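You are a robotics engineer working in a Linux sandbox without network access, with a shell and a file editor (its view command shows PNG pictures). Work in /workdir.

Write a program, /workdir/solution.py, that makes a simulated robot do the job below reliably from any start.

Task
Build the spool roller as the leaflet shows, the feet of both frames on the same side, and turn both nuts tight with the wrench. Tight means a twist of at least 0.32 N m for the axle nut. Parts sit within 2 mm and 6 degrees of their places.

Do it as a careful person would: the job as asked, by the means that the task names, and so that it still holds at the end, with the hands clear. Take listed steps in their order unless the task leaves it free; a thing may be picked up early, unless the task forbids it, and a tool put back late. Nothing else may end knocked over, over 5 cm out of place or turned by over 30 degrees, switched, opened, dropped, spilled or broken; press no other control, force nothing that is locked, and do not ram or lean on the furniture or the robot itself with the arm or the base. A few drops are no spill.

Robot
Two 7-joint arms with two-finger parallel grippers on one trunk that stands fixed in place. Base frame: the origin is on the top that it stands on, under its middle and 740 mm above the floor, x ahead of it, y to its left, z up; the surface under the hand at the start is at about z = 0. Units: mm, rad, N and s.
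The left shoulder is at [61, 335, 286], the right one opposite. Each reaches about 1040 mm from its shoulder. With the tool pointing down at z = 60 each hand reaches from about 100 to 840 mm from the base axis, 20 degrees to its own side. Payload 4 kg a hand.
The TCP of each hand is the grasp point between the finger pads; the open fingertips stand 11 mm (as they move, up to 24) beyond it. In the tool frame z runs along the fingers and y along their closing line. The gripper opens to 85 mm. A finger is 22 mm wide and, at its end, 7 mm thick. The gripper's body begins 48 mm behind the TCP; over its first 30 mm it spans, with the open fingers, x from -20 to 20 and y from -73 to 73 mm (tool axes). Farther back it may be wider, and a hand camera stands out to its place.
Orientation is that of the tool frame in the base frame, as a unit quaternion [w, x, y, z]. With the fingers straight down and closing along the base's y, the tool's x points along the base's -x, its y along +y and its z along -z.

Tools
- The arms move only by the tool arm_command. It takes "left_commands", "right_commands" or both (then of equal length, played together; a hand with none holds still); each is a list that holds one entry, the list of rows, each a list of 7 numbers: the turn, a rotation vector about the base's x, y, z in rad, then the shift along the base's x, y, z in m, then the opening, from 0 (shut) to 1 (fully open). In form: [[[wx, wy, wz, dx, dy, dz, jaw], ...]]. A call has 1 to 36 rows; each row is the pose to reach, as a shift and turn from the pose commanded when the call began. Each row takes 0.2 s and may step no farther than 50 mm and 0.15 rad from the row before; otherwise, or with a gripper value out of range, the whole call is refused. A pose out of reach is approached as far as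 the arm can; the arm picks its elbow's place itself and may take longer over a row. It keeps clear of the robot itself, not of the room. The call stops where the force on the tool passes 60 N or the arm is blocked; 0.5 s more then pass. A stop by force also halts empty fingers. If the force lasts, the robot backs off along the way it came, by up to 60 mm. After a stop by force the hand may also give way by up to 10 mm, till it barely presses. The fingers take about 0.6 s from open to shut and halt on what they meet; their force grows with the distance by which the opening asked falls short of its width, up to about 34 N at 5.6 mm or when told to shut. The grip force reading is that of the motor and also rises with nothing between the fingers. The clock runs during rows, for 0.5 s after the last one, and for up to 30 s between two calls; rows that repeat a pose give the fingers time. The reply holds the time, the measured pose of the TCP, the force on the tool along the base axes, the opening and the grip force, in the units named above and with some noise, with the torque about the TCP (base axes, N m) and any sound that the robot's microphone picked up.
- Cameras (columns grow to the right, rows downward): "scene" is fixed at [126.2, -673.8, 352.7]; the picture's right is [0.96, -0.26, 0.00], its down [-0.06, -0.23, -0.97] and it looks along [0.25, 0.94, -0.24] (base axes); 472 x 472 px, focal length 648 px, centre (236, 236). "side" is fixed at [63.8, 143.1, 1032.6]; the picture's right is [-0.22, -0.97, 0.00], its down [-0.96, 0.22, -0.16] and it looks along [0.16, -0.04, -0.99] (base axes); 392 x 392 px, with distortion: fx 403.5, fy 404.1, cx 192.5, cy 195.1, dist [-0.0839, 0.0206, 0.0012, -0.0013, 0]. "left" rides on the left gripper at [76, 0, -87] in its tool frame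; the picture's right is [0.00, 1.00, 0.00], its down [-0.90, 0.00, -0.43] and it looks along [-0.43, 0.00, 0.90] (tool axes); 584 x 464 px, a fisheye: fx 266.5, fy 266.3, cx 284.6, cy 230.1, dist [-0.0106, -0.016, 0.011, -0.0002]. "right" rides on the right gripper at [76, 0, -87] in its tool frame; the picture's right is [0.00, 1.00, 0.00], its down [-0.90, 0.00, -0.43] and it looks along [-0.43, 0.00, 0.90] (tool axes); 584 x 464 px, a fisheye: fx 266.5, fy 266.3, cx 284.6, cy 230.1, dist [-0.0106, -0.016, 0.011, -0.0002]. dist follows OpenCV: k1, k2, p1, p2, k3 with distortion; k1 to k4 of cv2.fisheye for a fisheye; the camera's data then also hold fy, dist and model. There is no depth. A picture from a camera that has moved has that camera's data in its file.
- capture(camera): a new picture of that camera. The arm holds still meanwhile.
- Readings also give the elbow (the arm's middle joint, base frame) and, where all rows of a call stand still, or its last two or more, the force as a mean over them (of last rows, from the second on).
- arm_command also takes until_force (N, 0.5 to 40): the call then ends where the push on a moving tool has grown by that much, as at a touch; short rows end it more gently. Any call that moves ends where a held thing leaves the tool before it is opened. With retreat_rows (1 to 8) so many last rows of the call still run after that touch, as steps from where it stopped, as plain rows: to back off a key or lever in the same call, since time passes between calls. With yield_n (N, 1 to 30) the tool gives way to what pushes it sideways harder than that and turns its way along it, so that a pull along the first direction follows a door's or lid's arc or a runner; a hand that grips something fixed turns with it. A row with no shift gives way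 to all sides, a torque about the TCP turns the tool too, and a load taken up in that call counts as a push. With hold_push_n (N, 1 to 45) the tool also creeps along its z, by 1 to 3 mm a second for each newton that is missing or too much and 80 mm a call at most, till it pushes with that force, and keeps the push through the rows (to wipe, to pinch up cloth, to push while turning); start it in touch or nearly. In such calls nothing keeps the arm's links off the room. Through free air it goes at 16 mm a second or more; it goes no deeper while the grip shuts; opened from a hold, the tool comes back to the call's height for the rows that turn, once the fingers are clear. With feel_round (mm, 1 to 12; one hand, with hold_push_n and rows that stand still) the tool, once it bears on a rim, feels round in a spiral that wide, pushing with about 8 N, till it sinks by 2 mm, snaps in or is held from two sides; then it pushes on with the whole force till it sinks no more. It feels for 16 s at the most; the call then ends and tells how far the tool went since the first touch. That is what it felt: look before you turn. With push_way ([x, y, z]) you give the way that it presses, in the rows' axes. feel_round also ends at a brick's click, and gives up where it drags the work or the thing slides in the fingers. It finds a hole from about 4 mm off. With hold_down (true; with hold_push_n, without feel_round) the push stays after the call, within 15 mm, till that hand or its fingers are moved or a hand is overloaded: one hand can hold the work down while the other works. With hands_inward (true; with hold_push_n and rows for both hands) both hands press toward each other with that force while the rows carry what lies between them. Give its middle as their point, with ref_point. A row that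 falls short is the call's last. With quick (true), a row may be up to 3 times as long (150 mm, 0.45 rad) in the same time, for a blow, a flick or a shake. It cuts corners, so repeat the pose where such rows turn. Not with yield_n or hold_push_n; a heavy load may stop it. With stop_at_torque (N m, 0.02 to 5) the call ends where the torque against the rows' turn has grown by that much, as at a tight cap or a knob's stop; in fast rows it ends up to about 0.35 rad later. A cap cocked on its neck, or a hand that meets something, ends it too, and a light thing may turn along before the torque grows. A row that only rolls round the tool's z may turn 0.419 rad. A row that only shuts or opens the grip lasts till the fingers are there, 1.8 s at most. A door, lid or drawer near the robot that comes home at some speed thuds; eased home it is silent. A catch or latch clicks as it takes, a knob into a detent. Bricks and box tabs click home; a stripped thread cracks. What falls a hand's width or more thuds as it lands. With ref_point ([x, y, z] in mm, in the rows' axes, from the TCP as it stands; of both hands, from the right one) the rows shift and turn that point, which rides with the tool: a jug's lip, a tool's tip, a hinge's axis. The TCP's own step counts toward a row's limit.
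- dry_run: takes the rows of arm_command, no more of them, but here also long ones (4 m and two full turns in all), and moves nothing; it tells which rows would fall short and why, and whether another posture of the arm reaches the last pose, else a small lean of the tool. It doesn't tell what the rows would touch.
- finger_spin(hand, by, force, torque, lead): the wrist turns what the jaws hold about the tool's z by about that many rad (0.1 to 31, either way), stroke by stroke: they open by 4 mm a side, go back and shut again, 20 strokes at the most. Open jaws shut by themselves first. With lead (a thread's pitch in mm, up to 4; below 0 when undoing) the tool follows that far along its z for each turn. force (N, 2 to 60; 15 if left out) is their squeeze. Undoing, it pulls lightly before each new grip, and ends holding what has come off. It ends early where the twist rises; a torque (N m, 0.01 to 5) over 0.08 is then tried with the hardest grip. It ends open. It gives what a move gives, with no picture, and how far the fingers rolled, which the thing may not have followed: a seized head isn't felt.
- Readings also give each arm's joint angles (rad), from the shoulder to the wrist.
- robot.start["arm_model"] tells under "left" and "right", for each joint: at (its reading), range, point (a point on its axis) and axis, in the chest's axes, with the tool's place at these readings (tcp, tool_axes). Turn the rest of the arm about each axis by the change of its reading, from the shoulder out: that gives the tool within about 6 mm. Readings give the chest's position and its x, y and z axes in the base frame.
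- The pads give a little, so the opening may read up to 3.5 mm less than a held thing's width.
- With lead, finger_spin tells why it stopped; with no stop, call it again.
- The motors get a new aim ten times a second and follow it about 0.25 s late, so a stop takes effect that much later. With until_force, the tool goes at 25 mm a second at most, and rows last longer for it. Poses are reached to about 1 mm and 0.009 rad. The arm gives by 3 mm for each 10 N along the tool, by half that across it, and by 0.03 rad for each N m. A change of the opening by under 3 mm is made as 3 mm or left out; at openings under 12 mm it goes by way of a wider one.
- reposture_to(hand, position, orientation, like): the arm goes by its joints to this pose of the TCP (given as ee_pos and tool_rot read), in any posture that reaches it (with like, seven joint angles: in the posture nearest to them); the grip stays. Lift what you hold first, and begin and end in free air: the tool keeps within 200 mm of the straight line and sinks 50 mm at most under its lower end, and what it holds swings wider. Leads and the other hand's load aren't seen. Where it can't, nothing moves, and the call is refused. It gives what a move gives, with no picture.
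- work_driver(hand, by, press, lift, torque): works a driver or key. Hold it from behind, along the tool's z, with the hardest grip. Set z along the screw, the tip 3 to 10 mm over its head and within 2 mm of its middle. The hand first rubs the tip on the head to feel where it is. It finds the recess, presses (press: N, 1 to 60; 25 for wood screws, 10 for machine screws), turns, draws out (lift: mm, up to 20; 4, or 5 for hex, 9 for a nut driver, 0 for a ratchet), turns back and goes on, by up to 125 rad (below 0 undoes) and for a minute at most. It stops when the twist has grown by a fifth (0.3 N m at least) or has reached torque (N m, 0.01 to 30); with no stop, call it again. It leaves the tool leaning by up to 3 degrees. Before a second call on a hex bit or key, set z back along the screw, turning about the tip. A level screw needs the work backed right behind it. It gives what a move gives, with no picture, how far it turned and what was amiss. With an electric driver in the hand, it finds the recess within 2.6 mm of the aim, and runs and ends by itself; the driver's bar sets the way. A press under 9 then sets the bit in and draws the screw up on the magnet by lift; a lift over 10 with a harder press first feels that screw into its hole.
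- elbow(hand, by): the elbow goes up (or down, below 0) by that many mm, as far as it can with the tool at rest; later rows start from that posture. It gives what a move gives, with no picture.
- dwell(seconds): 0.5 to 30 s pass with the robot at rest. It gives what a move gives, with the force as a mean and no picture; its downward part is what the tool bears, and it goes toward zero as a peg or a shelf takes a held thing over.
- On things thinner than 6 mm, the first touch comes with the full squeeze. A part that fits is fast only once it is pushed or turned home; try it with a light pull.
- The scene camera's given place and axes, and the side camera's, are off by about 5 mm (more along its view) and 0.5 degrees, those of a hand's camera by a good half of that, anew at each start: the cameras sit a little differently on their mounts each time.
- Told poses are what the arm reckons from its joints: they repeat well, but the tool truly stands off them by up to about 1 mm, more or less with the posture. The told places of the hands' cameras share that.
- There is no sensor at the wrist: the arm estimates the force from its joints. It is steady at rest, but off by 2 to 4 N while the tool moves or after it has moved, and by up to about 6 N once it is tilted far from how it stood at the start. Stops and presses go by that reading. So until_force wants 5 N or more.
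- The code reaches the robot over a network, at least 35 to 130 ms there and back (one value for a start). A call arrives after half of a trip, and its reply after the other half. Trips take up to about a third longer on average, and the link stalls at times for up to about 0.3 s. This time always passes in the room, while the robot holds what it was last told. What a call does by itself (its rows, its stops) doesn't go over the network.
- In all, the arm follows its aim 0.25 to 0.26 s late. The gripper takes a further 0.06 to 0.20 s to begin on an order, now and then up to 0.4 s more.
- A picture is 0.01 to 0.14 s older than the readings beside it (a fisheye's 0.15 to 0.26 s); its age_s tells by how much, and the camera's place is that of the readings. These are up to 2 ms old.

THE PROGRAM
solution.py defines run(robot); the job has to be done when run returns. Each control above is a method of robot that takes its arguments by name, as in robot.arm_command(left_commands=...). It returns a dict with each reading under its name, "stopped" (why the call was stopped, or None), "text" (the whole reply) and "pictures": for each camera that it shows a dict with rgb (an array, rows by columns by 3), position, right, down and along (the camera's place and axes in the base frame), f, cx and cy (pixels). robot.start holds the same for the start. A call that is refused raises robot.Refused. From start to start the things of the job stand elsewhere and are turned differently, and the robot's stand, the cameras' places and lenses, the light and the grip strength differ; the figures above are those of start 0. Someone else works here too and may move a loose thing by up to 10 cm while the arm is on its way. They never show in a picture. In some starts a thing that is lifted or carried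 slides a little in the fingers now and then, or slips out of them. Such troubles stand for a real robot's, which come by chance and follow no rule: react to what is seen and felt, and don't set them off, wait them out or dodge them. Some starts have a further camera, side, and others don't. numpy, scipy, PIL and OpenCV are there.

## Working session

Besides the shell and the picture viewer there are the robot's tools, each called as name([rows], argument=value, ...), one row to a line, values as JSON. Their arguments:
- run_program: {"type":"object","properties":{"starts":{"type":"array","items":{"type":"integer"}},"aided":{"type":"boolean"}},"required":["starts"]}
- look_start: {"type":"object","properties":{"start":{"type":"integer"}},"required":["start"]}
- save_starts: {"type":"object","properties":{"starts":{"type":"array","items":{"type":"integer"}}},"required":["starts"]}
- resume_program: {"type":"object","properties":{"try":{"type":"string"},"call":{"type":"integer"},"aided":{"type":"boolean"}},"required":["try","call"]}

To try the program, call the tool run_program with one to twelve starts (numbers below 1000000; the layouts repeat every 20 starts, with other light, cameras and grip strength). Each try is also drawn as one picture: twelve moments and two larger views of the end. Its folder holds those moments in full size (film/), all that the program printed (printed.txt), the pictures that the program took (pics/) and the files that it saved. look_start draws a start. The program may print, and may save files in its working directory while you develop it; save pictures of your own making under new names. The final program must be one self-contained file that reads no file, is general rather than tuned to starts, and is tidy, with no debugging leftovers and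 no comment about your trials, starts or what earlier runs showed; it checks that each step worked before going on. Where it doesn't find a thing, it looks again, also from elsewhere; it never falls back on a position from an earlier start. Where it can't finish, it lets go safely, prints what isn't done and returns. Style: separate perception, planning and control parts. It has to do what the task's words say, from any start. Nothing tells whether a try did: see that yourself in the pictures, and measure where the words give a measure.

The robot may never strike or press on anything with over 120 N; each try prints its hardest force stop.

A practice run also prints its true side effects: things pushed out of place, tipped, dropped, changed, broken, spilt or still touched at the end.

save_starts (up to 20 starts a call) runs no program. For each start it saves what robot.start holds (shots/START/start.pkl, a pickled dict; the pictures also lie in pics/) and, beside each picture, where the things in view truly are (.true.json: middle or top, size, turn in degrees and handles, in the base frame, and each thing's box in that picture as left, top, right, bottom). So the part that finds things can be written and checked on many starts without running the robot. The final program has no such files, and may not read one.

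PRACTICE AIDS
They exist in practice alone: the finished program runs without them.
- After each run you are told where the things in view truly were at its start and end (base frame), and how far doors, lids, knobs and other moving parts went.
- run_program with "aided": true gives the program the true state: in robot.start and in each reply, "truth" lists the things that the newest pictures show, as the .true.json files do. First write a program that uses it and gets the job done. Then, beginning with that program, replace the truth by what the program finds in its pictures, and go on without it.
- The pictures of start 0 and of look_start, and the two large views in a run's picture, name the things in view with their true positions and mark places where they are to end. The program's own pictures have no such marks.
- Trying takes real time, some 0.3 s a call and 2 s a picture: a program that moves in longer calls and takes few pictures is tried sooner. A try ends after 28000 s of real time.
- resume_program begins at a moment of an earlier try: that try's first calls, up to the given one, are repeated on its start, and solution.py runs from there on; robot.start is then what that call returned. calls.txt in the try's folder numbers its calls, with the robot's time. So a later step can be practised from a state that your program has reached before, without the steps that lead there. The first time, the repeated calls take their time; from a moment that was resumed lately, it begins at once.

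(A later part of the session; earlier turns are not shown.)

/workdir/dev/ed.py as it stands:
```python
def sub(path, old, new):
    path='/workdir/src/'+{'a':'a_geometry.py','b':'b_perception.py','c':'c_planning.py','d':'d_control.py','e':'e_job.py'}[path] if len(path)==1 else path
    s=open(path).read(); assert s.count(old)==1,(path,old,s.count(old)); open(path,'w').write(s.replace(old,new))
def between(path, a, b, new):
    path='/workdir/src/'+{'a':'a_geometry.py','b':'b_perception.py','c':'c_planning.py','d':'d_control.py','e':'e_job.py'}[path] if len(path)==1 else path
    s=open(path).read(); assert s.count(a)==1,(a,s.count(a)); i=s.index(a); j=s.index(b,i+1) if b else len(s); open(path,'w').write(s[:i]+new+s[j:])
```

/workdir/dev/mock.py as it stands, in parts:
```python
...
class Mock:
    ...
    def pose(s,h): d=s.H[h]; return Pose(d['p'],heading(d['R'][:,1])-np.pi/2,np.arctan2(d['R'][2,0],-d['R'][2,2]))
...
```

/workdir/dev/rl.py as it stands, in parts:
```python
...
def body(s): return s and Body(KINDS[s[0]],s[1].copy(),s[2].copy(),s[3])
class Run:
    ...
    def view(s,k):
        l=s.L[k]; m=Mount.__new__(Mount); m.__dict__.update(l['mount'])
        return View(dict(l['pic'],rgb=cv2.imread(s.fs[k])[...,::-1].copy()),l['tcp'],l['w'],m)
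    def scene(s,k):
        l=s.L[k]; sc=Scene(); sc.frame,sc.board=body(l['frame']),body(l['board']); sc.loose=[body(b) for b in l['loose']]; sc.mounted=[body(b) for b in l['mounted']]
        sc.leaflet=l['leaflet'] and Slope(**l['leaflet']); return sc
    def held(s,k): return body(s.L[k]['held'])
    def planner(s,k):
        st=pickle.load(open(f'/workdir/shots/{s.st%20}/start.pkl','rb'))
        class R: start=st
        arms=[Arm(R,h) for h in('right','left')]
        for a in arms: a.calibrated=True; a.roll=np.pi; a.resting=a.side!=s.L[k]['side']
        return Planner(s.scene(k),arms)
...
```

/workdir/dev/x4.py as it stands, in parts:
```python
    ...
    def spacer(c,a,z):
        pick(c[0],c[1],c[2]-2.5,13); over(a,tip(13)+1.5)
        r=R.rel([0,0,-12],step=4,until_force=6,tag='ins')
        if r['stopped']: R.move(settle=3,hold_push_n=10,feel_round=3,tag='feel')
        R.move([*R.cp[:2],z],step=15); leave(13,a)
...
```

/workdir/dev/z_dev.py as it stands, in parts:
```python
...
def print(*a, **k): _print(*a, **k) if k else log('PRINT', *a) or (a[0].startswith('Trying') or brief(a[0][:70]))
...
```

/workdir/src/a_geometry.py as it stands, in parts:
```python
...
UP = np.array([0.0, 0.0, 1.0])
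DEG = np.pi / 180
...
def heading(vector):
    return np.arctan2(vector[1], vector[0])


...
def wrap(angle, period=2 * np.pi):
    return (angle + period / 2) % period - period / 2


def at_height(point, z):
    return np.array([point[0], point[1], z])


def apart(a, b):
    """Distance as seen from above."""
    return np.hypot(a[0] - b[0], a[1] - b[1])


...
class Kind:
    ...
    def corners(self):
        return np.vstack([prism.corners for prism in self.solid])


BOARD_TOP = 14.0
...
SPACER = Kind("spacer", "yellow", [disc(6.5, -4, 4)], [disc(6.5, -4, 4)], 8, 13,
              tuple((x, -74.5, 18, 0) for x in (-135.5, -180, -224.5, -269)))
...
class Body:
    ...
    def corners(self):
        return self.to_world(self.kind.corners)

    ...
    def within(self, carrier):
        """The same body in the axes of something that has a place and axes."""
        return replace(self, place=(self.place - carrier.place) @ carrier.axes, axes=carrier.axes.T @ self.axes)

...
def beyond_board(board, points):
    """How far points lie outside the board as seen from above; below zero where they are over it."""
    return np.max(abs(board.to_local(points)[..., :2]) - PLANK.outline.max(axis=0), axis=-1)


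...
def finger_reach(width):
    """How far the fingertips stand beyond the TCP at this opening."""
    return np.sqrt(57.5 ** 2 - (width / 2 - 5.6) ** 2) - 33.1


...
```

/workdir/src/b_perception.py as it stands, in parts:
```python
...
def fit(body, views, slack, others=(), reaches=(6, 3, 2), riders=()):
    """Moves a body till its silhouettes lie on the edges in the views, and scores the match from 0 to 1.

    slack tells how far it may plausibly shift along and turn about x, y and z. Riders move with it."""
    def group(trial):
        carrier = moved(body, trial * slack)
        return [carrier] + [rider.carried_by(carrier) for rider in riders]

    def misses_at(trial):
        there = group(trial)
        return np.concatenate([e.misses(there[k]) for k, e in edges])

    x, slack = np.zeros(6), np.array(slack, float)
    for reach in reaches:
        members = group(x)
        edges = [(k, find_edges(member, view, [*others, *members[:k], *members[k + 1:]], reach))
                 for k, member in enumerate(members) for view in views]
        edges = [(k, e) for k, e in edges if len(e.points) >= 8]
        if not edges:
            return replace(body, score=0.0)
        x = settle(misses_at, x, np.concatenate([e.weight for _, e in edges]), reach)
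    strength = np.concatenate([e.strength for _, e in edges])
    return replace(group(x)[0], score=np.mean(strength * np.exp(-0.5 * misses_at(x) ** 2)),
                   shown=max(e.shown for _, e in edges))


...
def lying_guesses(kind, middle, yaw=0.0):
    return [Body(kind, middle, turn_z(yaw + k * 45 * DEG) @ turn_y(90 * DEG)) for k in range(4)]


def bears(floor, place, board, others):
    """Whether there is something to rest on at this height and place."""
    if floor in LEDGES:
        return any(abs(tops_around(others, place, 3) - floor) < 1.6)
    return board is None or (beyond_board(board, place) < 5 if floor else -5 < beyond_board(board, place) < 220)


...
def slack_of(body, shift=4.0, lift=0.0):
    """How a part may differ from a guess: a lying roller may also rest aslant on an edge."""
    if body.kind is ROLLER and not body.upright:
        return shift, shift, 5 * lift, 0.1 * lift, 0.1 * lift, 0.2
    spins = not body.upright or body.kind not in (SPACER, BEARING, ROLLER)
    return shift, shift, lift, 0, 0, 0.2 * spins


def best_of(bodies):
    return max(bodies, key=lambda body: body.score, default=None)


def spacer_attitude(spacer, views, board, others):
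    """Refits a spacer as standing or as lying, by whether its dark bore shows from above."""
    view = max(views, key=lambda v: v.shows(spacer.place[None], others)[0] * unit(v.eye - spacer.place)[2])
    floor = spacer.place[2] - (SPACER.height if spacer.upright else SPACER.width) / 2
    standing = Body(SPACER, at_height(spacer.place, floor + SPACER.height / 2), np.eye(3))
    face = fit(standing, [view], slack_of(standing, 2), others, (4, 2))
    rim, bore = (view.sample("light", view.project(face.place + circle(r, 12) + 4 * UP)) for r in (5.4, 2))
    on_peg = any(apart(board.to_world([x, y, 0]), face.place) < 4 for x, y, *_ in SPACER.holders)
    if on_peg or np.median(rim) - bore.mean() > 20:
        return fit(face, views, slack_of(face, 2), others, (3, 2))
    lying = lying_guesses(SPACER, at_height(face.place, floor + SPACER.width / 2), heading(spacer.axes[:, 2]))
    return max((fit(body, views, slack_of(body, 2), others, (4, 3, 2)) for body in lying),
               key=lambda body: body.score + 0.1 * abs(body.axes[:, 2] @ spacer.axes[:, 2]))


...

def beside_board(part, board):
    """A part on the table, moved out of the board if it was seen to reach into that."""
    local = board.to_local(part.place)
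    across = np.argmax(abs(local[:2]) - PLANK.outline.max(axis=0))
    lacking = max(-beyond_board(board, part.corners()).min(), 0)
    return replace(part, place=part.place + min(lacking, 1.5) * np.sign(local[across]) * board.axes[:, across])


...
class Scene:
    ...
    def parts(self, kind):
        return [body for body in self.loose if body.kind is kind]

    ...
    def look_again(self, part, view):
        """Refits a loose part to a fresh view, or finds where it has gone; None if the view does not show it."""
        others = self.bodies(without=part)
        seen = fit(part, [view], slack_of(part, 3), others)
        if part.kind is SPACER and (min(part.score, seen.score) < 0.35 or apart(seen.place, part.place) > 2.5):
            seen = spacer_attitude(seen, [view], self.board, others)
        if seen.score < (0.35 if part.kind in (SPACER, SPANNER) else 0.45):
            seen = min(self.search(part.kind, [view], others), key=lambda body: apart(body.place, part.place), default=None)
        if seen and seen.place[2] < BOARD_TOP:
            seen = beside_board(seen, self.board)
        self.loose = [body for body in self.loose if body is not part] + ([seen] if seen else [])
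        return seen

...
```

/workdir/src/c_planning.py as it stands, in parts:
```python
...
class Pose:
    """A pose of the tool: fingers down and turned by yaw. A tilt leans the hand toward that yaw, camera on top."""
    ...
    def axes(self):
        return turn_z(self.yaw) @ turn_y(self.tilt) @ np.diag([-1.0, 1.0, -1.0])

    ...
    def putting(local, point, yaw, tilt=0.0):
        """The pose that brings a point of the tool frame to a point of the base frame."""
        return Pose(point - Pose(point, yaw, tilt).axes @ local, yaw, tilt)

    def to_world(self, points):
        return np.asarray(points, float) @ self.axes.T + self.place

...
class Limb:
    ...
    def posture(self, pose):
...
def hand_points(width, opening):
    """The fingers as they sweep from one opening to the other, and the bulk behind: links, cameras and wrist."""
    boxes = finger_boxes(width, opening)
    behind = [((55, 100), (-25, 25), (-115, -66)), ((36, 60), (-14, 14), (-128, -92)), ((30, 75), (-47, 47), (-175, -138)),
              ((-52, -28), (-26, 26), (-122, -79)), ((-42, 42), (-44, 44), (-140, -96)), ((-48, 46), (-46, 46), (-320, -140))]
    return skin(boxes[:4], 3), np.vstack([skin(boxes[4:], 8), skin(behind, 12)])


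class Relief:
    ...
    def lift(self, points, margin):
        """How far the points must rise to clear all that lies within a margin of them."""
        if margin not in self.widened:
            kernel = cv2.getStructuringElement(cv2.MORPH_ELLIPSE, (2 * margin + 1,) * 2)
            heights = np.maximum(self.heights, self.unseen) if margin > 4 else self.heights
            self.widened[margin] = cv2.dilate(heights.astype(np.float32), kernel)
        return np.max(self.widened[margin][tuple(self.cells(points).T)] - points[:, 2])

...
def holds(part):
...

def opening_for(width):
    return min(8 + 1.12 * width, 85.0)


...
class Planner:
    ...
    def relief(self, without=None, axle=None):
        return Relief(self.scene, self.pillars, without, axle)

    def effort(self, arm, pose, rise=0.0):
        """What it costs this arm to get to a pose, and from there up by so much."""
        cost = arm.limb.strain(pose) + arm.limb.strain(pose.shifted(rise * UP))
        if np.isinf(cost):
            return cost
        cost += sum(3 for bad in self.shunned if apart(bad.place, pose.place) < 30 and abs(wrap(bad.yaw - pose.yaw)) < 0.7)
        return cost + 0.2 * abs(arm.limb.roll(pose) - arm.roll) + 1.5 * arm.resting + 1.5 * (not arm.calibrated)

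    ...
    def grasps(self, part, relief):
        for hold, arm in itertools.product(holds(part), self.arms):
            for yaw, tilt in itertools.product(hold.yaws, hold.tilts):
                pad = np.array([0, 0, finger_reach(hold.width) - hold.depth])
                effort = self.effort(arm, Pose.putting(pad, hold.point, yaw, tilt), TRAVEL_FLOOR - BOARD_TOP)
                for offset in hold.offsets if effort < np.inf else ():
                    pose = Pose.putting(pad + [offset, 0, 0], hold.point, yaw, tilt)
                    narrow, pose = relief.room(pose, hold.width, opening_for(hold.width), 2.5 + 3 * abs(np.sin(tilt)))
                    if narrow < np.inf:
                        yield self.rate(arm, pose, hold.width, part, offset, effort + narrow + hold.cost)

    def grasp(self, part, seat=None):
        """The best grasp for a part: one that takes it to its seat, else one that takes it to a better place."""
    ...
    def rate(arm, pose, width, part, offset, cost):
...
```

```bash
cd /workdir; cat dev/rl.py; cat dev/t33.py; sed -n 140,282p src/a_geometry.py
```

```text
"""reload looks of a real run"""
from ds import *
S=globals(); src(S,'a-e')
KINDS={k.name:k for k in (AXLE_FRAME,SIDE_FRAME,SPACER,ROLLER,BEARING,NUT,SPANNER,BOARD)}
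def body(s): return s and Body(KINDS[s[0]],s[1].copy(),s[2].copy(),s[3])
class Run:
    def __init__(s,name):
        s.d='/workdir/runs/'+name; s.L=pickle.load(open(s.d+'/looks.pkl','rb')); s.st=int(name.split('start')[1])
        fs=sorted(glob.glob(s.d+'/pics/*.png'),key=lambda f:int(os.path.basename(f).split('_')[0])); s.fs=[f for f in fs if not os.path.basename(f).startswith('000_')]
    def view(s,k):
        l=s.L[k]; m=Mount.__new__(Mount); m.__dict__.update(l['mount'])
        return View(dict(l['pic'],rgb=cv2.imread(s.fs[k])[...,::-1].copy()),l['tcp'],l['w'],m)
    def scene(s,k):
        l=s.L[k]; sc=Scene(); sc.frame,sc.board=body(l['frame']),body(l['board']); sc.loose=[body(b) for b in l['loose']]; sc.mounted=[body(b) for b in l['mounted']]
        sc.leaflet=l['leaflet'] and Slope(**l['leaflet']); return sc
    def held(s,k): return body(s.L[k]['held'])
    def planner(s,k):
        st=pickle.load(open(f'/workdir/shots/{s.st%20}/start.pkl','rb'))
        class R: start=st
        arms=[Arm(R,h) for h in('right','left')]
        for a in arms: a.calibrated=True; a.roll=np.pi; a.resting=a.side!=s.L[k]['side']
        return Planner(s.scene(k),arms)
    def truth(s,k,name): return [t for t in s.L[k]['truth'] if name in t['name']]
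from rl import *
COLOURS['sallow']=lambda r,g,b: 250*(np.minimum(r,g)-b-0.6*abs(r-g))/(r+g+b+40)*1.6
COLOURS['noblue']=lambda r,g,b: -b*0.7
COLOURS['mix']=lambda r,g,b: 0.5*COLOURS['sallow'](r,g,b)-0.4*b
res={}
for d in sorted(glob.glob('/workdir/runs/01[12]_start*')):
    try: r=Run(os.path.basename(d))
    except Exception as e: continue
    n=0
    for k,l in enumerate(r.L):
        if not l['why'].startswith('take') or k>=len(r.fs): continue
        T=[t for t in l['truth'] if 'spacer' in t['name'] and t['tilt']>80 and apart(t['centre'],l['tcp'])<40]
        if not T or n>7: continue
        n+=1; t=T[0]; v=r.view(k); sc=r.scene(k); c=np.array(t['centre'],float); c[2]=6.5 if c[2]<10 else 20.5
        oth=[b for b in sc.bodies() if not(b.kind is SPACER and apart(b.place,c)<8)]
        out=[]
        for col in ('yellow','sallow','noblue','mix'):
            K=replace(SPACER,colour=col)
            b=best_of(fit(b,[v],(2,2,0,0,0,.2),oth,(4,3,2)) for b in lying_guesses(K,c+[.7,-.7,0],0.3))
            e=wrap(heading(b.axes[:,2])-(t['yaw']+90)*DEG,np.pi)/DEG; res.setdefault(col,[]).append((abs(e),apart(b.place,c),b.score)); out.append('%4.0f %.1f s%.2f'%(e,apart(b.place,c),b.score))
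        print(r.st,k,c,'view %3.0f'%(wrap(heading(v.eye-c)-(t['yaw']+90)*DEG,np.pi)/DEG),' | '.join(out))
for c,v in res.items(): v=np.array(v); print(c,np.median(v,0),(v[:,0]>20).sum(),len(v))


def spanner_head(thick):
    """The open jaw, or only its upper face: the origin lies where a nut sits in it, and x points out of it."""
    pieces = []
    for flat in np.array([90, 150, 210, 270]) * DEG:        # it lies behind four flats of the nut
        angles = flat + np.linspace(-1, 1, 11) * np.arccos((6.85 + 1.5 * np.cos(flat)) / 15)
        outline = 15 * np.c_[np.cos(angles), np.sin(angles)] - [1.5, 0]
        pieces.append(Prism(np.minimum(outline, [11.0, np.inf]), -2.5 if thick else 2.5, 2.5))
    return pieces


def spanner(thick):
    stations = [(8, 5.8), (30, 5.2), (70, 5.6), (110, 6.8), (138, 9.4)]
    pieces = [(on_handle([(a, -p), (b, -q), (b, q), (a, p)]), 2) for (a, p), (b, q) in zip(stations, stations[1:])]
    pieces.append((on_handle(circle(10.4, 24)[:, :2]), 4.5))
    return [Prism(outline, -half if thick else half, half) for outline, half in pieces] + spanner_head(thick)


@dataclass(eq=False)
class Kind:
    name: str
    colour: str             # the colour feature that sets it off
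    seen: list              # the prisms that show this colour
    solid: list             # the prisms that take up room
    height: float = 0.0
    width: float = 0.0      # between the fingers
    holders: tuple = ()     # where the board has a peg or rest for it: x, y, height of its middle, yaw
    holes: tuple = ()       # rims in its upper face inside which the colour ends
    covers: tuple = ()      # those of its solid prisms that may hide the coloured ones

    @cached_property
    def corners(self):
        return np.vstack([prism.corners for prism in self.solid])


BOARD_TOP = 14.0
AXLE_TIP = 126.0
AXLE_X = (-50.0, 50.0)
THREAD_PITCH = 1.25
JAW_PLACE = np.array([150.0, 2.0])      # from the middle of the spanner's ring, along and across its handle
JAW_ANGLE = 15 * DEG

AXLES = [disc(4, 4, 108, x, corners=12) for x in AXLE_X]
NEST = [box(x, y, (-4, 3)) for x, y in (((-31, 31), (4.3, 12)), ((-31, 31), (-22, -14.3)),
                                        ((64.3, 72), (-13, 10)), ((-72, -64.3), (-13, 10)))]
SPOOL = [disc(18, -34, -30), disc(15, -30, 30), disc(18, 30, 34)]
AXLE_FRAME = Kind("axle frame", "teal", frame_plate(), frame_plate() + AXLES + NEST, 8, covers=(*AXLES, *NEST))
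SIDE_FRAME = Kind("side frame", "blue", frame_plate(), frame_plate(), 8, 18, ((200, 75, 28, 0),))
SPACER = Kind("spacer", "yellow", [disc(6.5, -4, 4)], [disc(6.5, -4, 4)], 8, 13,
              tuple((x, -74.5, 18, 0) for x in (-135.5, -180, -224.5, -269)))
ROLLER = Kind("roller", "orange", SPOOL, SPOOL, 68, 36)
BEARING = Kind("bearing", "red", [disc(9.1, 3.5, 3.5)], [disc(11, -3.5, 3.5)], 7, 22,
               tuple((x, -15, 22.5, 0) for x in (-118, -168, -218, -268)), (disc(6.1, 3.5, 3.5),))
NUT = Kind("nut", "steel", [disc(7.5, 3.25, 3.25, corners=6)], [disc(7.5, -3.25, 3.25, corners=6)], 6.5, 13,
           tuple((x, 0, 25.25, 30 * DEG) for x in (150, 205)))
SPANNER = Kind("spanner", "steel", spanner(False), spanner(True), 9, 13.5, ((269, -67, 28, JAW_ANGLE),),
               (disc(7.2, 4.5, 4.5, *on_handle([0, 0])),))
PLANK = box((-300, 300), (-110, 110), (-7, 7))
FIXTURES = ([disc(3.5, 7, 18, x, y, 8) for x, y, *_ in BEARING.holders + NUT.holders]
            + [disc(3.5, 7, 15, x, y, 8) for x, y, *_ in SPACER.holders]
            + [box((x - 5, x + 5), (-81, -55), (7, 19)) for x in (160, 228)]
            + [box((x - 5, x + 5), (57, 83), (7, 17)) for x in (178, 222)])
BOARD = Kind("board", "wood", [PLANK], [PLANK, *FIXTURES], BOARD_TOP)

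# The leaflet's steps: each kind of part with the height of its middle, and where along the frame it goes.
STEPS = [(SPACER, 26.0, AXLE_X), (BEARING, 33.5, AXLE_X), (ROLLER, 65.0, AXLE_X), (BEARING, 96.5, AXLE_X),
         (SPACER, 104.0, AXLE_X), (SIDE_FRAME, 112.0, (0.0,)), (NUT, 119.25, AXLE_X)]


@dataclass(eq=False)
class Body:
    kind: Kind
    place: np.ndarray
    axes: np.ndarray
    score: float = 0.0      # how well it matched the pictures
    shown: float = 0.0      # and what share of its outline the best of them showed

    def to_world(self, points):
        return np.asarray(points, float) @ self.axes.T + self.place

    def to_local(self, points):
        return (points - self.place) @ self.axes

    def corners(self):
        return self.to_world(self.kind.corners)

    def entry(self, eye, rays, prisms=None):
        eye, rays = self.to_local(eye), rays @ self.axes
        return np.min([prism.entry(eye, rays) for prism in prisms or self.kind.solid], axis=0)

    def within(self, carrier):
        """The same body in the axes of something that has a place and axes."""
        return replace(self, place=(self.place - carrier.place) @ carrier.axes, axes=carrier.axes.T @ self.axes)

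    def carried_by(self, carrier):
        return replace(self, place=carrier.axes @ self.place + carrier.place, axes=carrier.axes @ self.axes)

    @property
    def upright(self):
        return abs(self.axes[2, 2]) > 0.9

    @property
    def yaw(self):
        return heading(self.axes[:, 0])


def on_spanner(body, station):
    """The point of a spanner's handle that lies so far from its ring."""
    return body.to_world([*on_handle([station, 0]), 0])


def handle_heading(body):
    return heading(on_spanner(body, 1) - on_spanner(body, 0))


def beyond_board(board, points):
    """How far points lie outside the board as seen from above; below zero where they are over it."""
    return np.max(abs(board.to_local(points)[..., :2]) - PLANK.outline.max(axis=0), axis=-1)


def tops_around(bodies, point, radius, far=1e5):
    """How high the bodies reach on a circle round a point, as seen from above."""
    eye = at_height(point, far)
    rays = unit(point + circle(radius, 6) - eye)
    return np.maximum(far - np.min([body.entry(eye, rays) for body in bodies], axis=0), 0)


def finger_reach(width):
    """How far the fingertips stand beyond the TCP at this opening."""
    return np.sqrt(57.5 ** 2 - (width / 2 - 5.6) ** 2) - 33.1


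def finger_boxes(width, wider=0.0):
    """Pads, finger backs and links from this opening to a wider one, as ranges along the tool's x, y and z."""
    tip, inner, outer = finger_reach(width), width / 2, max(width, wider) / 2
    one_side = [((-11, 11), (inner, outer + 7.5), (tip - 18, tip)),
                ((-12, 12), (inner, outer + 15), (tip - 38, tip - 18)),
                ((-19, 19), (inner, outer + 31), (tip - 60, tip - 38)),
                ((-20, 20), (0, max(outer + 31, 62)), (-100, min(tip - 60, -42)))]
    return [(x, side, z) for x, y, z in one_side for side in (y, (-y[1], -y[0]))]
```

```bash
cd /workdir; python3 - <<'E'
import sys; sys.path.insert(0,'dev')
from ed import *
sub('a',"""    shown: float = 0.0      # and what share of its outline the best of them showed
""","""    shown: float = 0.0      # and what share of its outline the best of them showed
    views: tuple = ()       # those pictures
""")
sub('b',"""                   shown=max(e.shown for _, e in edges))""","""                   shown=max(e.shown for _, e in edges), views=tuple(views))""")
sub('b',"""    lying = lying_guesses(SPACER, at_height(face.place, floor + SPACER.width / 2), heading(spacer.axes[:, 2]))
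    return max((fit(body, views, slack_of(body, 2), others, (4, 3, 2)) for body in lying),
               key=lambda body: body.score + 0.1 * abs(body.axes[:, 2] @ spacer.axes[:, 2]))
""","""    return lying_spacer(replace(spacer, place=at_height(face.place, floor + SPACER.width / 2)), views, others)
""")
sub('b',"""def spacer_attitude(spacer, views, board, others):""","""def lying_spacer(spacer, views, others):
    \"\"\"Refits a spacer as lying, whichever way its bore may point.\"\"\"
    trials = lying_guesses(SPACER, spacer.place, heading(spacer.axes[:, 2]))
    return max((fit(body, views, slack_of(body, 2), others, (4, 3, 2)) for body in trials),
               key=lambda body: body.score + 0.1 * abs(body.axes[:, 2] @ spacer.axes[:, 2]))


def spacer_attitude(spacer, views, board, others):""")
sub('b',"""def beside_board(part, board):""","""def on_or_off_board(part, earlier, board, others):
    \"\"\"Near the board's edge, one view does not tell whether a part rests on it or on the table: earlier ones decide.\"\"\"
    eye, above = part.views[0].eye, part.place[2] - part.corners()[:, 2].min()
    places = {floor: eye + (part.place - eye) * (floor + above - eye[2]) / (part.place[2] - eye[2]) for floor in (0.0, BOARD_TOP)}
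    best = best_of(fit(replace(part, place=place), [*part.views, *earlier], slack_of(part, 1), others, (3, 2))
                   for floor, place in places.items() if bears(floor, place, board, others))
    return fit(best, part.views, slack_of(best, 1), others, (3, 2)) if best and best.score > 0.45 else part


def beside_board(part, board):""")
sub('b',"""            seen = spacer_attitude(seen, [view], self.board, others)
        if seen.score <""","""            seen = spacer_attitude(seen, [view], self.board, others)
        elif part.kind is SPACER and not part.upright:
            seen = lying_spacer(seen, [view], others)
        if seen.score <""")
sub('b',"""        if seen and seen.place[2] < BOARD_TOP:
""","""        if seen and 2 < apart(seen.place, part.place) < 25 and abs(beyond_board(self.board, seen.place)) < 20 and seen.place[2] < 21:
            seen = on_or_off_board(seen, part.views, self.board, others)
        if seen and seen.place[2] < BOARD_TOP:
""")
sub('c',"""                    if narrow < np.inf:
                        yield self.rate(arm, pose, hold.width, part, offset, effort + narrow + hold.cost)""","""                    cost = effort + narrow + hold.cost + slightness(part.within(pose), hold.width)
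                    if cost < np.inf:
                        yield self.rate(arm, pose, hold.width, part, offset, cost)""")
sub('c',"""def opening_for(width):""","""def slightness(held, width):
    \"\"\"A cost for how little of a lying spacer's length the pads cover.\"\"\"
    if held.kind is not SPACER or abs(held.axes[2, 2]) > 0.75:
        return 0.0
    along = held.to_world(np.linspace(-4, 4, 17)[:, None] * UP)
    covered = np.mean((abs(along[:, 0]) < 11) & (along[:, 2] < finger_reach(width) - 1.8))
    return 6 * (1 - covered) if covered > 0.45 else np.inf


def opening_for(width):""")
E
cat > dev/t40.py <<'E'
from rl import *
res=[]
for d in sorted(glob.glob('/workdir/runs/01[12]_start*')):
    try: r=Run(os.path.basename(d))
    except Exception as e: continue
    n=0
    for k,l in enumerate(r.L):
        if not l['why'].startswith('take') or k>=len(r.fs): continue
        T=[t for t in l['truth'] if 'spacer' in t['name'] and t['tilt']>80 and apart(t['centre'],l['tcp'])<25]
        if not T or n>5: continue
        n+=1; t=min(T,key=lambda t:apart(t['centre'],l['tcp'])); v=r.view(k); sc=r.scene(k); c=np.array(t['centre'],float); c[2]=6.5 if c[2]<10 else 20.5
        p=min(sc.parts(SPACER),key=lambda b:apart(b.place,c)); b=sc.look_again(p,v)
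        e=lambda b:wrap(heading(b.axes[:,2])-(t['yaw']+90)*DEG,np.pi)/DEG
        if b is None: print(r.st,k,'none'); continue
        pl=r.planner(k); pl.scene=sc
        try: g=pl.grasp(b); gs='%s t%.0f x%.1f z%.1f w%.1f c%.1f %s'%(g.arm.side,g.pose.tilt/DEG,g.held.place[0],g.held.place[2],g.width,g.cost,g.stands)
        except Trouble as x: gs=str(x)
        print(r.st,k,c,'prior %4.0f %.1f'%(e(p),apart(p.place,c)),p.upright,'-> %4.0f %.1f z%.1f s%.2f'%(e(b),apart(b.place,c),b.place[2],b.score),b.upright,gs)
E
cd dev; (V=1 timeout 400 python3 mock.py 0 2>&1 | cut -c1-260 | tail -n +10 | head -40 > /tmp/m0.txt) & timeout 500 python3 t40.py | cut -c1-200; wait; cat /tmp/m0.txt
```

```text
140 36 [191.  289.    6.5] prior   -4 1.0 False ->   -0 1.4 z6.5 s0.94 False right t-16 x10.5 z19.4 w13.0 c16.0 False
140 37 [370.   39.   20.5] prior    0 0.0 False ->    0 1.2 z20.8 s0.68 False right t0 x-7.0 z19.4 w13.0 c5.6 True
140 38 [370.   39.   20.5] prior   60 0.6 False ->    1 0.4 z20.5 s0.82 False right t0 x-7.0 z19.4 w13.0 c5.6 True
140 39 [357.  247.   20.5] prior  -30 2.8 True ->   -8 1.5 z20.5 s0.85 False right t0 x-7.0 z19.4 w13.0 c5.5 True
140 40 [357.  247.   20.5] prior    9 0.9 False ->   -7 1.0 z20.5 s0.80 False right t0 x-7.0 z19.4 w13.0 c5.5 True
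140 41 [357.  246.   20.5] prior   35 3.6 True ->   35 0.5 z18.0 s0.67 True right t0 x0.0 z22.4 w13.0 c0.0 True
141 14 [139.   53.    6.5] prior    0 0.9 False ->   -0 1.2 z6.5 s0.92 False right t0 x9.0 z19.4 w13.0 c14.7 False
141 15 [305.  120.   20.5] prior   -1 0.0 False ->   -7 0.1 z20.5 s0.67 False right t0 x-7.0 z19.4 w13.0 c5.3 True
141 16 [305.  120.   20.5] prior  -25 0.2 False ->    3 0.2 z20.5 s0.66 False right t0 x-7.0 z19.4 w13.0 c5.3 True
141 17 [304.  135.   20.5] prior  -14 1.0 False ->    4 0.0 z20.5 s0.67 False right t0 x-7.0 z19.4 w13.0 c5.3 True
141 18 [290.  224.   20.5] prior   14 1.0 True ->   14 0.7 z18.0 s0.74 True right t0 x0.0 z22.4 w13.0 c0.0 True
141 19 [290.  224.   20.5] prior   14 0.7 True ->   14 1.0 z18.0 s0.73 True right t0 x0.0 z22.4 w13.0 c0.0 True
142 46 [356.  215.    6.5] prior    1 1.2 False ->   -1 1.0 z6.5 s0.78 False left t0 x-7.0 z19.4 w13.0 c7.9 True
142 48 [356.  215.    6.5] prior    0 1.2 False ->    0 0.9 z6.5 s0.71 False left t0 x-7.0 z19.4 w13.0 c7.9 True
145 37 [175.  -98.    6.5] prior   24 0.4 True ->   24 0.7 z4.0 s0.68 True left t0 x0.0 z22.4 w13.0 c1.8 True
149 45 [185.  204.    6.5] prior    6 1.7 False ->  -32 2.0 z6.5 s0.67 False right t0 x-7.0 z19.4 w13.0 c7.3 True
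149 46 [354.   48.   20.5] prior    4 1.0 False ->    3 1.7 z20.5 s0.81 False right t0 x-7.0 z19.4 w13.0 c5.3 True
150 14 [185.  131.    6.5] prior   46 0.6 True ->   46 0.4 z4.0 s0.91 True right t0 x7.0 z22.4 w13.0 c1.1 True
155 15 [ 500.  -159.     6.5] prior   -2 0.6 False ->   -1 1.2 z6.5 s0.80 False right t0 x-9.0 z19.4 w13.0 c8.9 True
159 37 [190.   99.    6.5] prior    1 0.6 False ->   -4 0.7 z6.5 s0.83 False right t0 x-9.0 z19.4 w13.0 c8.5 True
159 42 [190.   99.    6.5] prior   -0 0.7 False ->    2 1.4 z6.5 s0.86 False right t0 x-9.0 z19.4 w13.0 c7.8 True
159 44 [190.   99.    6.5] prior   -1 0.6 False ->   -0 1.6 z6.5 s0.82 False right t0 x-7.0 z19.4 w13.0 c7.2 True
160 35 [191.  289.    6.5] prior  -88 1.6 False ->   -0 1.2 z6.5 s0.96 False right t-8 x9.0 z19.4 w13.0 c16.7 False
160 36 [190.  319.    6.5] prior   -1 0.6 False ->   -3 0.5 z6.5 s0.88 False right t-16 x10.9 z20.7 w13.0 c18.2 False
160 37 [369.   25.   20.5] prior   -0 0.0 False ->    3 1.2 z21.2 s0.64 False right t0 x-7.0 z19.4 w13.0 c5.6 True
160 38 [355.  204.   20.5] prior   75 1.0 True ->   75 0.2 z18.0 s0.71 True right t0 x0.0 z22.4 w13.0 c0.0 True
160 42 [191.  289.    6.5] prior  -89 0.7 False ->    1 1.1 z6.5 s0.87 False right t-8 x10.5 z19.4 w13.0 c16.9 False
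160 47 [191.  289.    6.5] prior    2 1.0 False ->   -2 1.3 z6.5 s0.90 False right t-8 x10.5 z19.4 w13.0 c16.9 False
161 17 [139.   53.    6.5] prior   -0 0.7 False ->    1 1.1 z6.5 s0.91 False right t0 x9.0 z19.4 w13.0 c14.0 False
161 18 [303.  120.   20.5] prior    1 1.0 False ->   -3 1.0 z21.0 s0.64 False right t0 x-7.0 z19.4 w13.0 c5.6 True
161 19 [303.  120.   20.5] prior   59 0.6 False ->   -5 0.4 z20.5 s0.81 False right t0 x-7.0 z19.4 w13.0 c5.6 True
161 20 [303.  120.   20.5] prior   80 1.4 False ->    2 0.4 z20.5 s0.83 False right t0 x-7.0 z19.4 w13.0 c5.3 True
161 21 [306.  121.   20.5] prior   90 1.0 False ->    1 1.0 z20.5 s0.83 False right t0 x-7.0 z19.4 w13.0 c5.7 True
161 22 [306.  121.   20.5] prior    2 1.0 False ->   -2 0.7 z20.5 s0.63 False right t0 x-7.0 z19.4 w13.0 c5.7 True
162 47 [356.  215.    6.5] prior    0 0.3 False ->   -0 2.5 z6.5 s0.82 False left t0 x-9.0 z19.4 w13.0 c9.2 True
   pick spacer [190.9 289.1   6.5] [-1.  0.  0.] true [191.  289.    6.5] held [ 9.   0.  19.4] [-0.99  0.    0.14] tilt -8 w 13.0 reach 24.4 cost 16.5 False right
   pick spacer [370.3  39.8  20.8] [-0.86  0.51  0.  ] true [370.1  39.9  20.5] held [-7.  -0.  19.4] [-1. -0. -0.] tilt 0 w 13.0 reach 24.4 cost 5.0 True right
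   pick spacer [354.8 250.3  18. ] [0. 0. 1.] true [354.9 250.   18. ] held [ 0.   0.  22.4] [ 0.  0. -1.] tilt 0 w 13.0 reach 24.4 cost 0.0 True right
   pick spacer [189.9 318.9   6.5] [-1.    0.03  0.  ] true [190.  319.    6.5] held [10.9 -0.  20.7] [-0.96  0.    0.28] tilt -16 w 13.0 reach 24.4 cost 17.0 False right
   !! hits spacer Pose(place=array([185.13, 319.08,  29.46]), yaw=np.float64(-3.1743845712994014), tilt=np.float64(-0.27910800768603355)) t 418
Trying again: the fingers missed the spacer.
   pick spacer [189.8 319.    6.5] [-1.    0.03  0.  ] true [190.  319.    6.5] held [10.9 -0.  20.7] [-0.96  0.    0.28] tilt -16 w 13.0 reach 24.4 cost 20.0 False right
Trying again: the fingers missed the spacer.
   pick spacer [190.  318.7   6.5] [-1.    0.03  0.  ] true [190.  319.    6.5] held [10.9  0.  20.7] [-0.96 -0.    0.28] tilt -16 w 13.0 reach 24.4 cost 23.0 False right
   pick spacer [369.9  40.   20.5] [-0.71  0.71  0.  ] true [370.   39.9  20.5] held [-7.   0.  19.4] [-1.  0. -0.] tilt 0 w 13.0 reach 24.4 cost 5.4 True right
   pick spacer [355.3 250.1  18. ] [0. 0. 1.] true [355. 250.  18.] held [ 0.   0.  22.4] [ 0.  0. -1.] tilt 0 w 13.0 reach 24.4 cost 0.0 True right
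   pick side frame [380.1 -90.3  28. ] [0. 0. 1.] true [380. -90.  28.] held [-0.   5.  21.8] [ 0.  0. -1.] tilt 0 w 18.0 reach 24.3 cost 0.0 True right
   pick nut [304.9 -39.9  25.2] [0. 0. 1.] true [305.  -40.   25.2] held [ 0.   0.  21.6] [ 0.  0. -1.] tilt 0 w 13.0 reach 24.4 cost 0.4 True right
   pick nut [305.3 -95.1  25.2] [0. 0. 1.] true [305.  -95.   25.2] held [ 0.   0.  21.6] [ 0.  0. -1.] tilt 0 w 13.0 reach 24.4 cost 0.5 True right
   pick spanner [ 237.9 -158.9   28. ] [0. 0. 1.] true [ 238. -159.   28.] held [70.  -2.  15.4] [ 0.  0. -1.] tilt 0 w 12.5 reach 24.4 cost 1.5 True right
The spool roller is built and both nuts are tight.
   r:spac h0.6 r:spac h-0.0 r:bear h91.5 r:bear h91.5 r:roll h0.2 r:roll h0.6 r:bear/8 h28.9 r:bear/16 h28.6 r:spac*/-8 r:spac* r:spac h0.0 r:spac*/-16 r:spac*/-16 r:spac*/-16 r:spac* r:spac h-0.1 r:side h0.5 r:nut r:nut r:span
   t 1228 calls 617 pics 103 cpu 73 [[26, 34, 65, 96, 104, 112, 120], [26, 34, 65, 96, 104, 112, 120]] {0: np.float64(0.62), 1: np.float64(0.63)}
```

```bash
cd /workdir/dev; cat > t41.py <<'E'
from rl import *
for name,k,c in (('012_start160',36,[190,319,6.5]),('012_start160',47,[191,289,6.5])):
    r=Run(name); v=r.view(k); sc=r.scene(k); p=min(sc.parts(SPACER),key=lambda b:apart(b.place,c)); b=sc.look_again(p,v)
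    pl=r.planner(k); pl.scene=sc; rel=pl.relief(without=b); print(b.place,b.axes[:,2],sc.board.place,sc.board.yaw/DEG,beyond_board(sc.board,b.corners()).min())
    hold=holds(b)[0]; arm=pl.arms[0]
    for yaw in hold.yaws:
        for tilt in (0,-8*DEG,8*DEG):
            for off in (7,9,10.5,-7,-9,-10.5):
                pad=np.array([off,0,finger_reach(13)-5]); pose=Pose.putting(pad,hold.point,yaw,tilt)
                f,u=(pose.to_world(x) for x in hand_points(13,23))
                if rel.lift(f,0)<5: print('yaw %.0f tilt %.0f off %.1f'%(yaw/DEG,tilt/DEG,off),'effort %.1f'%pl.effort(arm,pose,126),'bulk %.1f'%rel.lift(u,6),'fingers',[round(float(rel.lift(f,m)),1) for m in (4,2,1,0)],'slight %.1f'%slightness(b.within(pose),13),arm.limb.posture(pose).round(2))
E
python3 t41.py
```

```text
[189.71 318.59   6.5 ] [ 1.   -0.08  0.  ] [304.6  109.62   7.  ] -90.02752708514522 0.5010092391066365
yaw -4 tilt 0 off -9.0 effort inf bulk 1908.1 fingers [12.5, 12.5, -1.5, -1.5] slight 1.4 [665.24   1.13  -0.     4.81 663.38 117.82 116.94]
yaw -4 tilt 0 off -10.5 effort inf bulk 1908.1 fingers [12.5, -1.5, -1.5, -1.5] slight 2.8 [665.09   1.13   0.     4.81 663.23 116.32 115.44]
yaw -4 tilt -8 off -9.0 effort inf bulk 1924.1 fingers [12.6, 12.2, 12.2, 1.2] slight 1.4 [661.95   1.11  -0.16   4.67 660.4   72.21  71.39]
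yaw -4 tilt -8 off -10.5 effort inf bulk 1924.3 fingers [12.4, 1.4, 1.4, 1.4] slight 2.5 [661.89   1.11  -0.16   4.67 660.35  70.73  69.91]
yaw -4 tilt 8 off -9.0 effort inf bulk 1896.9 fingers [12.7, 10.2, 5.1, -1.3] slight 1.4 [671.2    1.18   0.15   4.94 669.5  163.65 162.66]
yaw -4 tilt 8 off -10.5 effort inf bulk 1896.7 fingers [12.5, -0.2, -1.5, -1.5] slight 2.5 [670.97   1.18   0.15   4.94 669.25 162.17 161.18]
yaw 176 tilt 0 off 9.0 effort inf bulk -25.5 fingers [12.5, 12.5, -1.5, -1.5] slight 1.4 [665.24   1.13  -0.     1.67 663.38 117.82 116.94]
yaw 176 tilt 0 off 10.5 effort inf bulk -25.5 fingers [12.5, -1.5, -1.5, -1.5] slight 2.8 [665.09   1.13   0.     1.67 663.23 116.32 115.44]
yaw 176 tilt -8 off 9.0 effort inf bulk -23.8 fingers [12.7, 10.2, 5.1, -1.3] slight 1.4 [671.2    1.18   0.15   1.8  669.5  163.65 162.66]
yaw 176 tilt -8 off 10.5 effort inf bulk -24.0 fingers [12.5, -0.2, -1.5, -1.5] slight 2.5 [670.97   1.18   0.15   1.8  669.25 162.17 161.18]
yaw 176 tilt 8 off 9.0 effort inf bulk 1904.6 fingers [12.6, 12.2, 12.2, 1.2] slight 1.4 [661.95   1.11  -0.16   1.53 660.4   72.21  71.39]
yaw 176 tilt 8 off 10.5 effort inf bulk 1904.8 fingers [12.4, 1.4, 1.4, 1.4] slight 2.5 [661.89   1.11  -0.16   1.53 660.35  70.73  69.91]
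[190.16 288.05   6.5 ] [ 1.   -0.04  0.  ] [304.23 109.57   7.  ] -90.05559696566115 1.4210854715202004e-14
yaw -2 tilt 0 off -9.0 effort inf bulk 1908.1 fingers [12.5, 12.5, -1.5, -1.5] slight 1.8 [635.03   1.03  -0.     4.86 633.08 125.8  117.36]
yaw -2 tilt 0 off -10.5 effort inf bulk 1908.1 fingers [12.5, -1.5, -1.5, -1.5] slight 2.8 [634.81   1.03  -0.     4.86 632.86 124.38 115.86]
yaw -2 tilt -8 off -9.0 effort inf bulk 1924.1 fingers [12.6, 12.2, 12.2, 1.2] slight 1.4 [629.62   1.    -0.17   4.7  627.99  83.88  71.71]
yaw -2 tilt -8 off -10.5 effort inf bulk 1924.3 fingers [12.4, 1.4, 1.4, 1.4] slight 2.5 [629.49   1.    -0.17   4.7  627.88  82.59  70.23]
yaw -2 tilt 8 off -9.0 effort inf bulk 1895.3 fingers [12.7, 10.2, 2.5, -1.3] slight 1.4 [643.2    1.09   0.15   5.   641.43 169.84 163.19]
yaw -2 tilt 8 off -10.5 effort inf bulk 1895.1 fingers [12.5, -1.5, -1.5, -1.5] slight 2.5 [642.9    1.09   0.15   5.   641.11 168.4  161.7 ]
yaw 178 tilt 0 off 9.0 effort inf bulk -25.5 fingers [12.5, 12.5, -1.5, -1.5] slight 1.8 [635.03   1.03  -0.     1.72 633.08 125.8  117.36]
yaw 178 tilt 0 off 10.5 effort inf bulk -25.5 fingers [12.5, -1.5, -1.5, -1.5] slight 2.8 [634.81   1.03  -0.     1.72 632.86 124.38 115.86]
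yaw 178 tilt -8 off 9.0 effort inf bulk -23.8 fingers [12.7, 10.2, 2.5, -1.3] slight 1.4 [643.2    1.09   0.15   1.86 641.43 169.84 163.19]
yaw 178 tilt -8 off 10.5 effort inf bulk -24.0 fingers [12.5, -1.5, -1.5, -1.5] slight 2.5 [642.9    1.09   0.15   1.86 641.11 168.4  161.7 ]
yaw 178 tilt 8 off 9.0 effort inf bulk 1883.3 fingers [12.6, 12.2, 12.2, 1.2] slight 1.4 [629.62   1.    -0.17   1.56 627.99  83.88  71.71]
yaw 178 tilt 8 off 10.5 effort inf bulk 1894.1 fingers [12.4, 1.4, 1.4, 1.4] slight 2.5 [629.49   1.    -0.17   1.55 627.88  82.59  70.23]
```

```bash
cd /workdir; grep -n -A9 "LIMITS = " src_v3/c_planning.py src_v3b/c_planning.py | cut -c1-170; grep -n "fell short\|met something" runs/01[12]_start*/log.txt | cut -c1-200 | head -20; sed -n 358,380p runs/012_start160/log.txt | cut -c1-200
```

```text
src_v3/c_planning.py:66:    LIMITS = np.array([(262, 722, 45),                  # from the shoulder to the wrist
src_v3/c_planning.py-67-                       (0.25, 1.9, 0.2),                # the wrist's bend
src_v3/c_planning.py-68-                       (-2.6, 2.6, 0.6),                # the forearm's twist
src_v3/c_planning.py-69-                       (20 * DEG, 340 * DEG, 0.2),      # the hand's roll
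src_v3/c_planning.py-70-                       (240, np.inf, 20),               # from the shoulder to the wrist, seen from above
src_v3/c_planning.py-71-                       (55, np.inf, 50)])               # how far the wrist is ahead of the shoulder
src_v3/c_planning.py-72-
src_v3/c_planning.py-73-    def __init__(self, model, chest):
src_v3/c_planning.py-74-        shoulder, elbow, wrist = np.array(model["point"])[[1, 3, 5]]
src_v3/c_planning.py-75-        self.shoulder = shoulder + chest
--
src_v3b/c_planning.py:66:    LIMITS = np.array([(262, 722, 45),                  # from the shoulder to the wrist
src_v3b/c_planning.py-67-                       (0.25, 1.9, 0.2),                # the wrist's bend
src_v3b/c_planning.py-68-                       (-2.6, 2.6, 0.6),                # the forearm's twist
src_v3b/c_planning.py-69-                       (20 * DEG, 340 * DEG, 0.2),      # the hand's roll
src_v3b/c_planning.py-70-                       (240, np.inf, 20),               # from the shoulder to the wrist, seen from above
src_v3b/c_planning.py-71-                       (55, np.inf, 50)])               # how far the wrist is ahead of the shoulder
src_v3b/c_planning.py-72-
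src_v3b/c_planning.py-73-    def __init__(self, model, chest):
src_v3b/c_planning.py-74-        shoulder, elbow, wrist = np.array(model["point"])[[1, 3, 5]]
src_v3b/c_planning.py-75-        self.shoulder = shoulder + chest
runs/012_start156/log.txt:387: 429.7 ## [the right arm fell short of its pose]
runs/012_start156/log.txt:388: 429.7 PRINT Trying again: the right arm fell short of its pose.
runs/012_start156/log.txt:392: 433.1 ## [the right arm fell short of its pose]
runs/012_start156/log.txt:393: 433.1 PRINT Trying again: the right arm fell short of its pose.
runs/012_start156/log.txt:397: 437.0 ## [the right arm fell short of its pose]
runs/012_start156/log.txt:398: 437.0 PRINT Trying again: the right arm fell short of its pose.
runs/012_start156/log.txt:402: 440.9 ## [the right arm fell short of its pose]
runs/012_start156/log.txt:403: 440.9 PRINT Trying again: the right arm fell short of its pose.
runs/012_start156/log.txt:407: 444.9 ## [the right arm fell short of its pose]
runs/012_start159/log.txt:425: 494.0 ## [the right arm fell short of its pose]
runs/012_start159/log.txt:426: 494.0 PRINT Trying again: the right arm fell short of its pose.
runs/012_start159/log.txt:428: 495.5 PRINT Trying again: the right arm fell short of its pose.
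runs/012_start159/log.txt:430: 497.0 PRINT Trying again: the right arm fell short of its pose.
runs/012_start159/log.txt:432: 498.5 PRINT Trying again: the right arm fell short of its pose.
runs/012_start159/log.txt:433: 498.5 PRINT Not done: the right arm fell short of its pose.
runs/012_start159/log.txt:434: 498.5 ## Not done: the right arm fell short of its pose.
runs/012_start159/log.txt:436: 500.1 PRINT While withdrawing: the right arm fell short of its pose.
runs/012_start159/log.txt:437: 500.1 ## While withdrawing: the right arm fell short of its pose.
runs/012_start159/log.txt:439: 501.6 PRINT While withdrawing: the right arm fell short of its pose.
runs/012_start159/log.txt:440: 501.6 ## While withdrawing: the right arm fell short of its pose.
 396.4 PRINT Trying again: found no way to take the spacer.
 397.9 r nudge<grip<release<free_hand [183.3 289.8 120.1] y-177.9 t-0.6 r106 d [ 0.2  0.  -0.1] F [0.  0.  1.8] T [-0.02 -0.12  0.01] w 26.9  ["right joints allow a turn about the tool's z of: [2.094,
 399.1 r go<rise<clear_axle<free_hand [182.9 289.9 164.1] y-177.9 t-0.6 r106 d [-0.2  0.1 -0.1] F [-1.1  0.2  1.4] T [-0.11 -0.15 -0.05] w 26.9  ["right joints allow a turn about the tool's z of: [1.9
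 401.2 r travel<take<fetch<attempt [181.3 320.4 120. ] y-182.2 t-0.2 r101 d [ 0.4  0.4 -0.4] F [-0.1 -0.7 -0.4] T [0.03 0.19 0.03] w 22.8  ["right joints allow a turn about the tool's z of: [1.222, -1
 402.3 r take<fetch<attempt<mount [181.4 320.4 120.3] y-182.2 t-0.2 r101 d [ 0.5  0.4 -0.1] F [-0.1 -0.7 -0.4] T [0.03 0.18 0.04] w 22.8   W1017
 402.3 look 36
 402.3 look_again spacer [190.08 318.86   6.5 ] lying s0.76 truth-est [-0.08  0.14 -0.5 ] tilt 90 moved 0.8
 402.3 ## |rspac*
 402.3 grasp Pose(place=array([181.11, 319.55,  25.89]), yaw=np.float64(3.0648917764965775), tilt=np.float64(0.0)) [ 9.   -0.   19.39] 15.148153223647897
 403.8 r go<pick<take<fetch [181.4 319.9 120.5] y-184.4 t-0.1 r99 d [0.3 0.4 0.2] F [-0.6 -0.8 -0.4] T [0.06 0.03 0.04] w 22.8  ["right joints allow a turn about the tool's z of: [1.222, -1.047]"] W10
 408.6 r touch<pick<take<fetch [181.2 319.4  25.4] y-184.4 t-0.1 r99 d [ 0.1 -0.1 -0.5] F [-0.7 -0.1  1.7] T [-0.17 -0.05  0.01] w 22.8  ["right joints allow a turn about the tool's z of: [1.047, -1.0
 409.5 r nudge<grip<pick<take [181.2 319.3  25.2] y-184.4 t-0.1 r99 d [ 0.1 -0.2 -0.7] F [-0.7 -0.1  1.7] T [-0.16 -0.04  0.01] w 12.4  ["right joints allow a turn about the tool's z of: [1.222, -1.04
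 410.9 r go<rise<pick<take [181.2 319.9  41.4] y-184.4 t-0.1 r99 d [0.1 0.4 0.2] F [ 0.3 -0.8 -1. ] T [ 0.    0.   -0.12] w 12.4  ["right joints allow a turn about the tool's z of: [1.222, -1.047]"] W
 416.0 r travel<put<lay_down<fetch [360.5  29.  121.1] y-209.9 t-0.3 r108 d [-0.8 -0.5 -0.8] F [-0.8  0.4  1.3] T [-0.14 -0.14 -0.11] w 12.4  ["right joints allow a turn about the tool's z of: [2.618,
 420.6 r touch<put<lay_down<fetch [361.6  29.3  39.5] y-209.9 t-0.3 r109 d [ 0.3 -0.2  1.6] F [-0.8 -0.4  5.3] T [-0.12  0.07  0.09] w 12.4  ["right joints allow a turn about the tool's z of: [2.618, 
 422.0 r nudge<grip<release<put [361.4  29.2  39.4] y-209.9 t-0.3 r109 d [ 0.1 -0.3  1.5] F [0.  0.1 1.5] T [-0.07  0.07  0.11] w 21.6  ["right joints allow a turn about the tool's z of: [2.618, -5.41
 423.6 r go<rise<put<lay_down [361.2  29.4  84.8] y-209.9 t-0.3 r108 d [-0.1 -0.1  0.4] F [-0.4  0.3 -0.6] T [-0.19 -0.08 -0.02] w 21.6  ["right joints allow a turn about the tool's z of: [2.618, -5.4
 425.7 r travel<take<fetch<attempt [361.2  29.6 164.3] y-209.9 t-0.3 r107 d [0.  0.2 0.2] F [0. 0. 1.] T [-0.01 -0.02  0.06] w 21.6  ["right joints allow a turn about the tool's z of: [2.618, -5.411]"
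 427.4 r travel<take<fetch<attempt [375.1  21.1 120. ] y-209.9 t-0.3 r110 d [ 0.  -0.4 -0.4] F [-0.1  0.1  1.2] T [-0.02 -0.02  0.08] w 21.6  ["right joints allow a turn about the tool's z of: [2.618,
 428.5 r take<fetch<attempt<mount [375.2  21.3 120.3] y-209.9 t-0.3 r110 d [ 0.1 -0.2 -0.1] F [0.2 0.3 1. ] T [-0.02  0.03  0.09] w 21.6   W1059
 428.5 look 37
 428.5 look_again spacer [368.02  25.3   20.5 ] lying s0.67 truth-est [ 0.98 -0.3  -0.5 ] tilt 90 moved 1.0
 428.5 ## |rspac*
```

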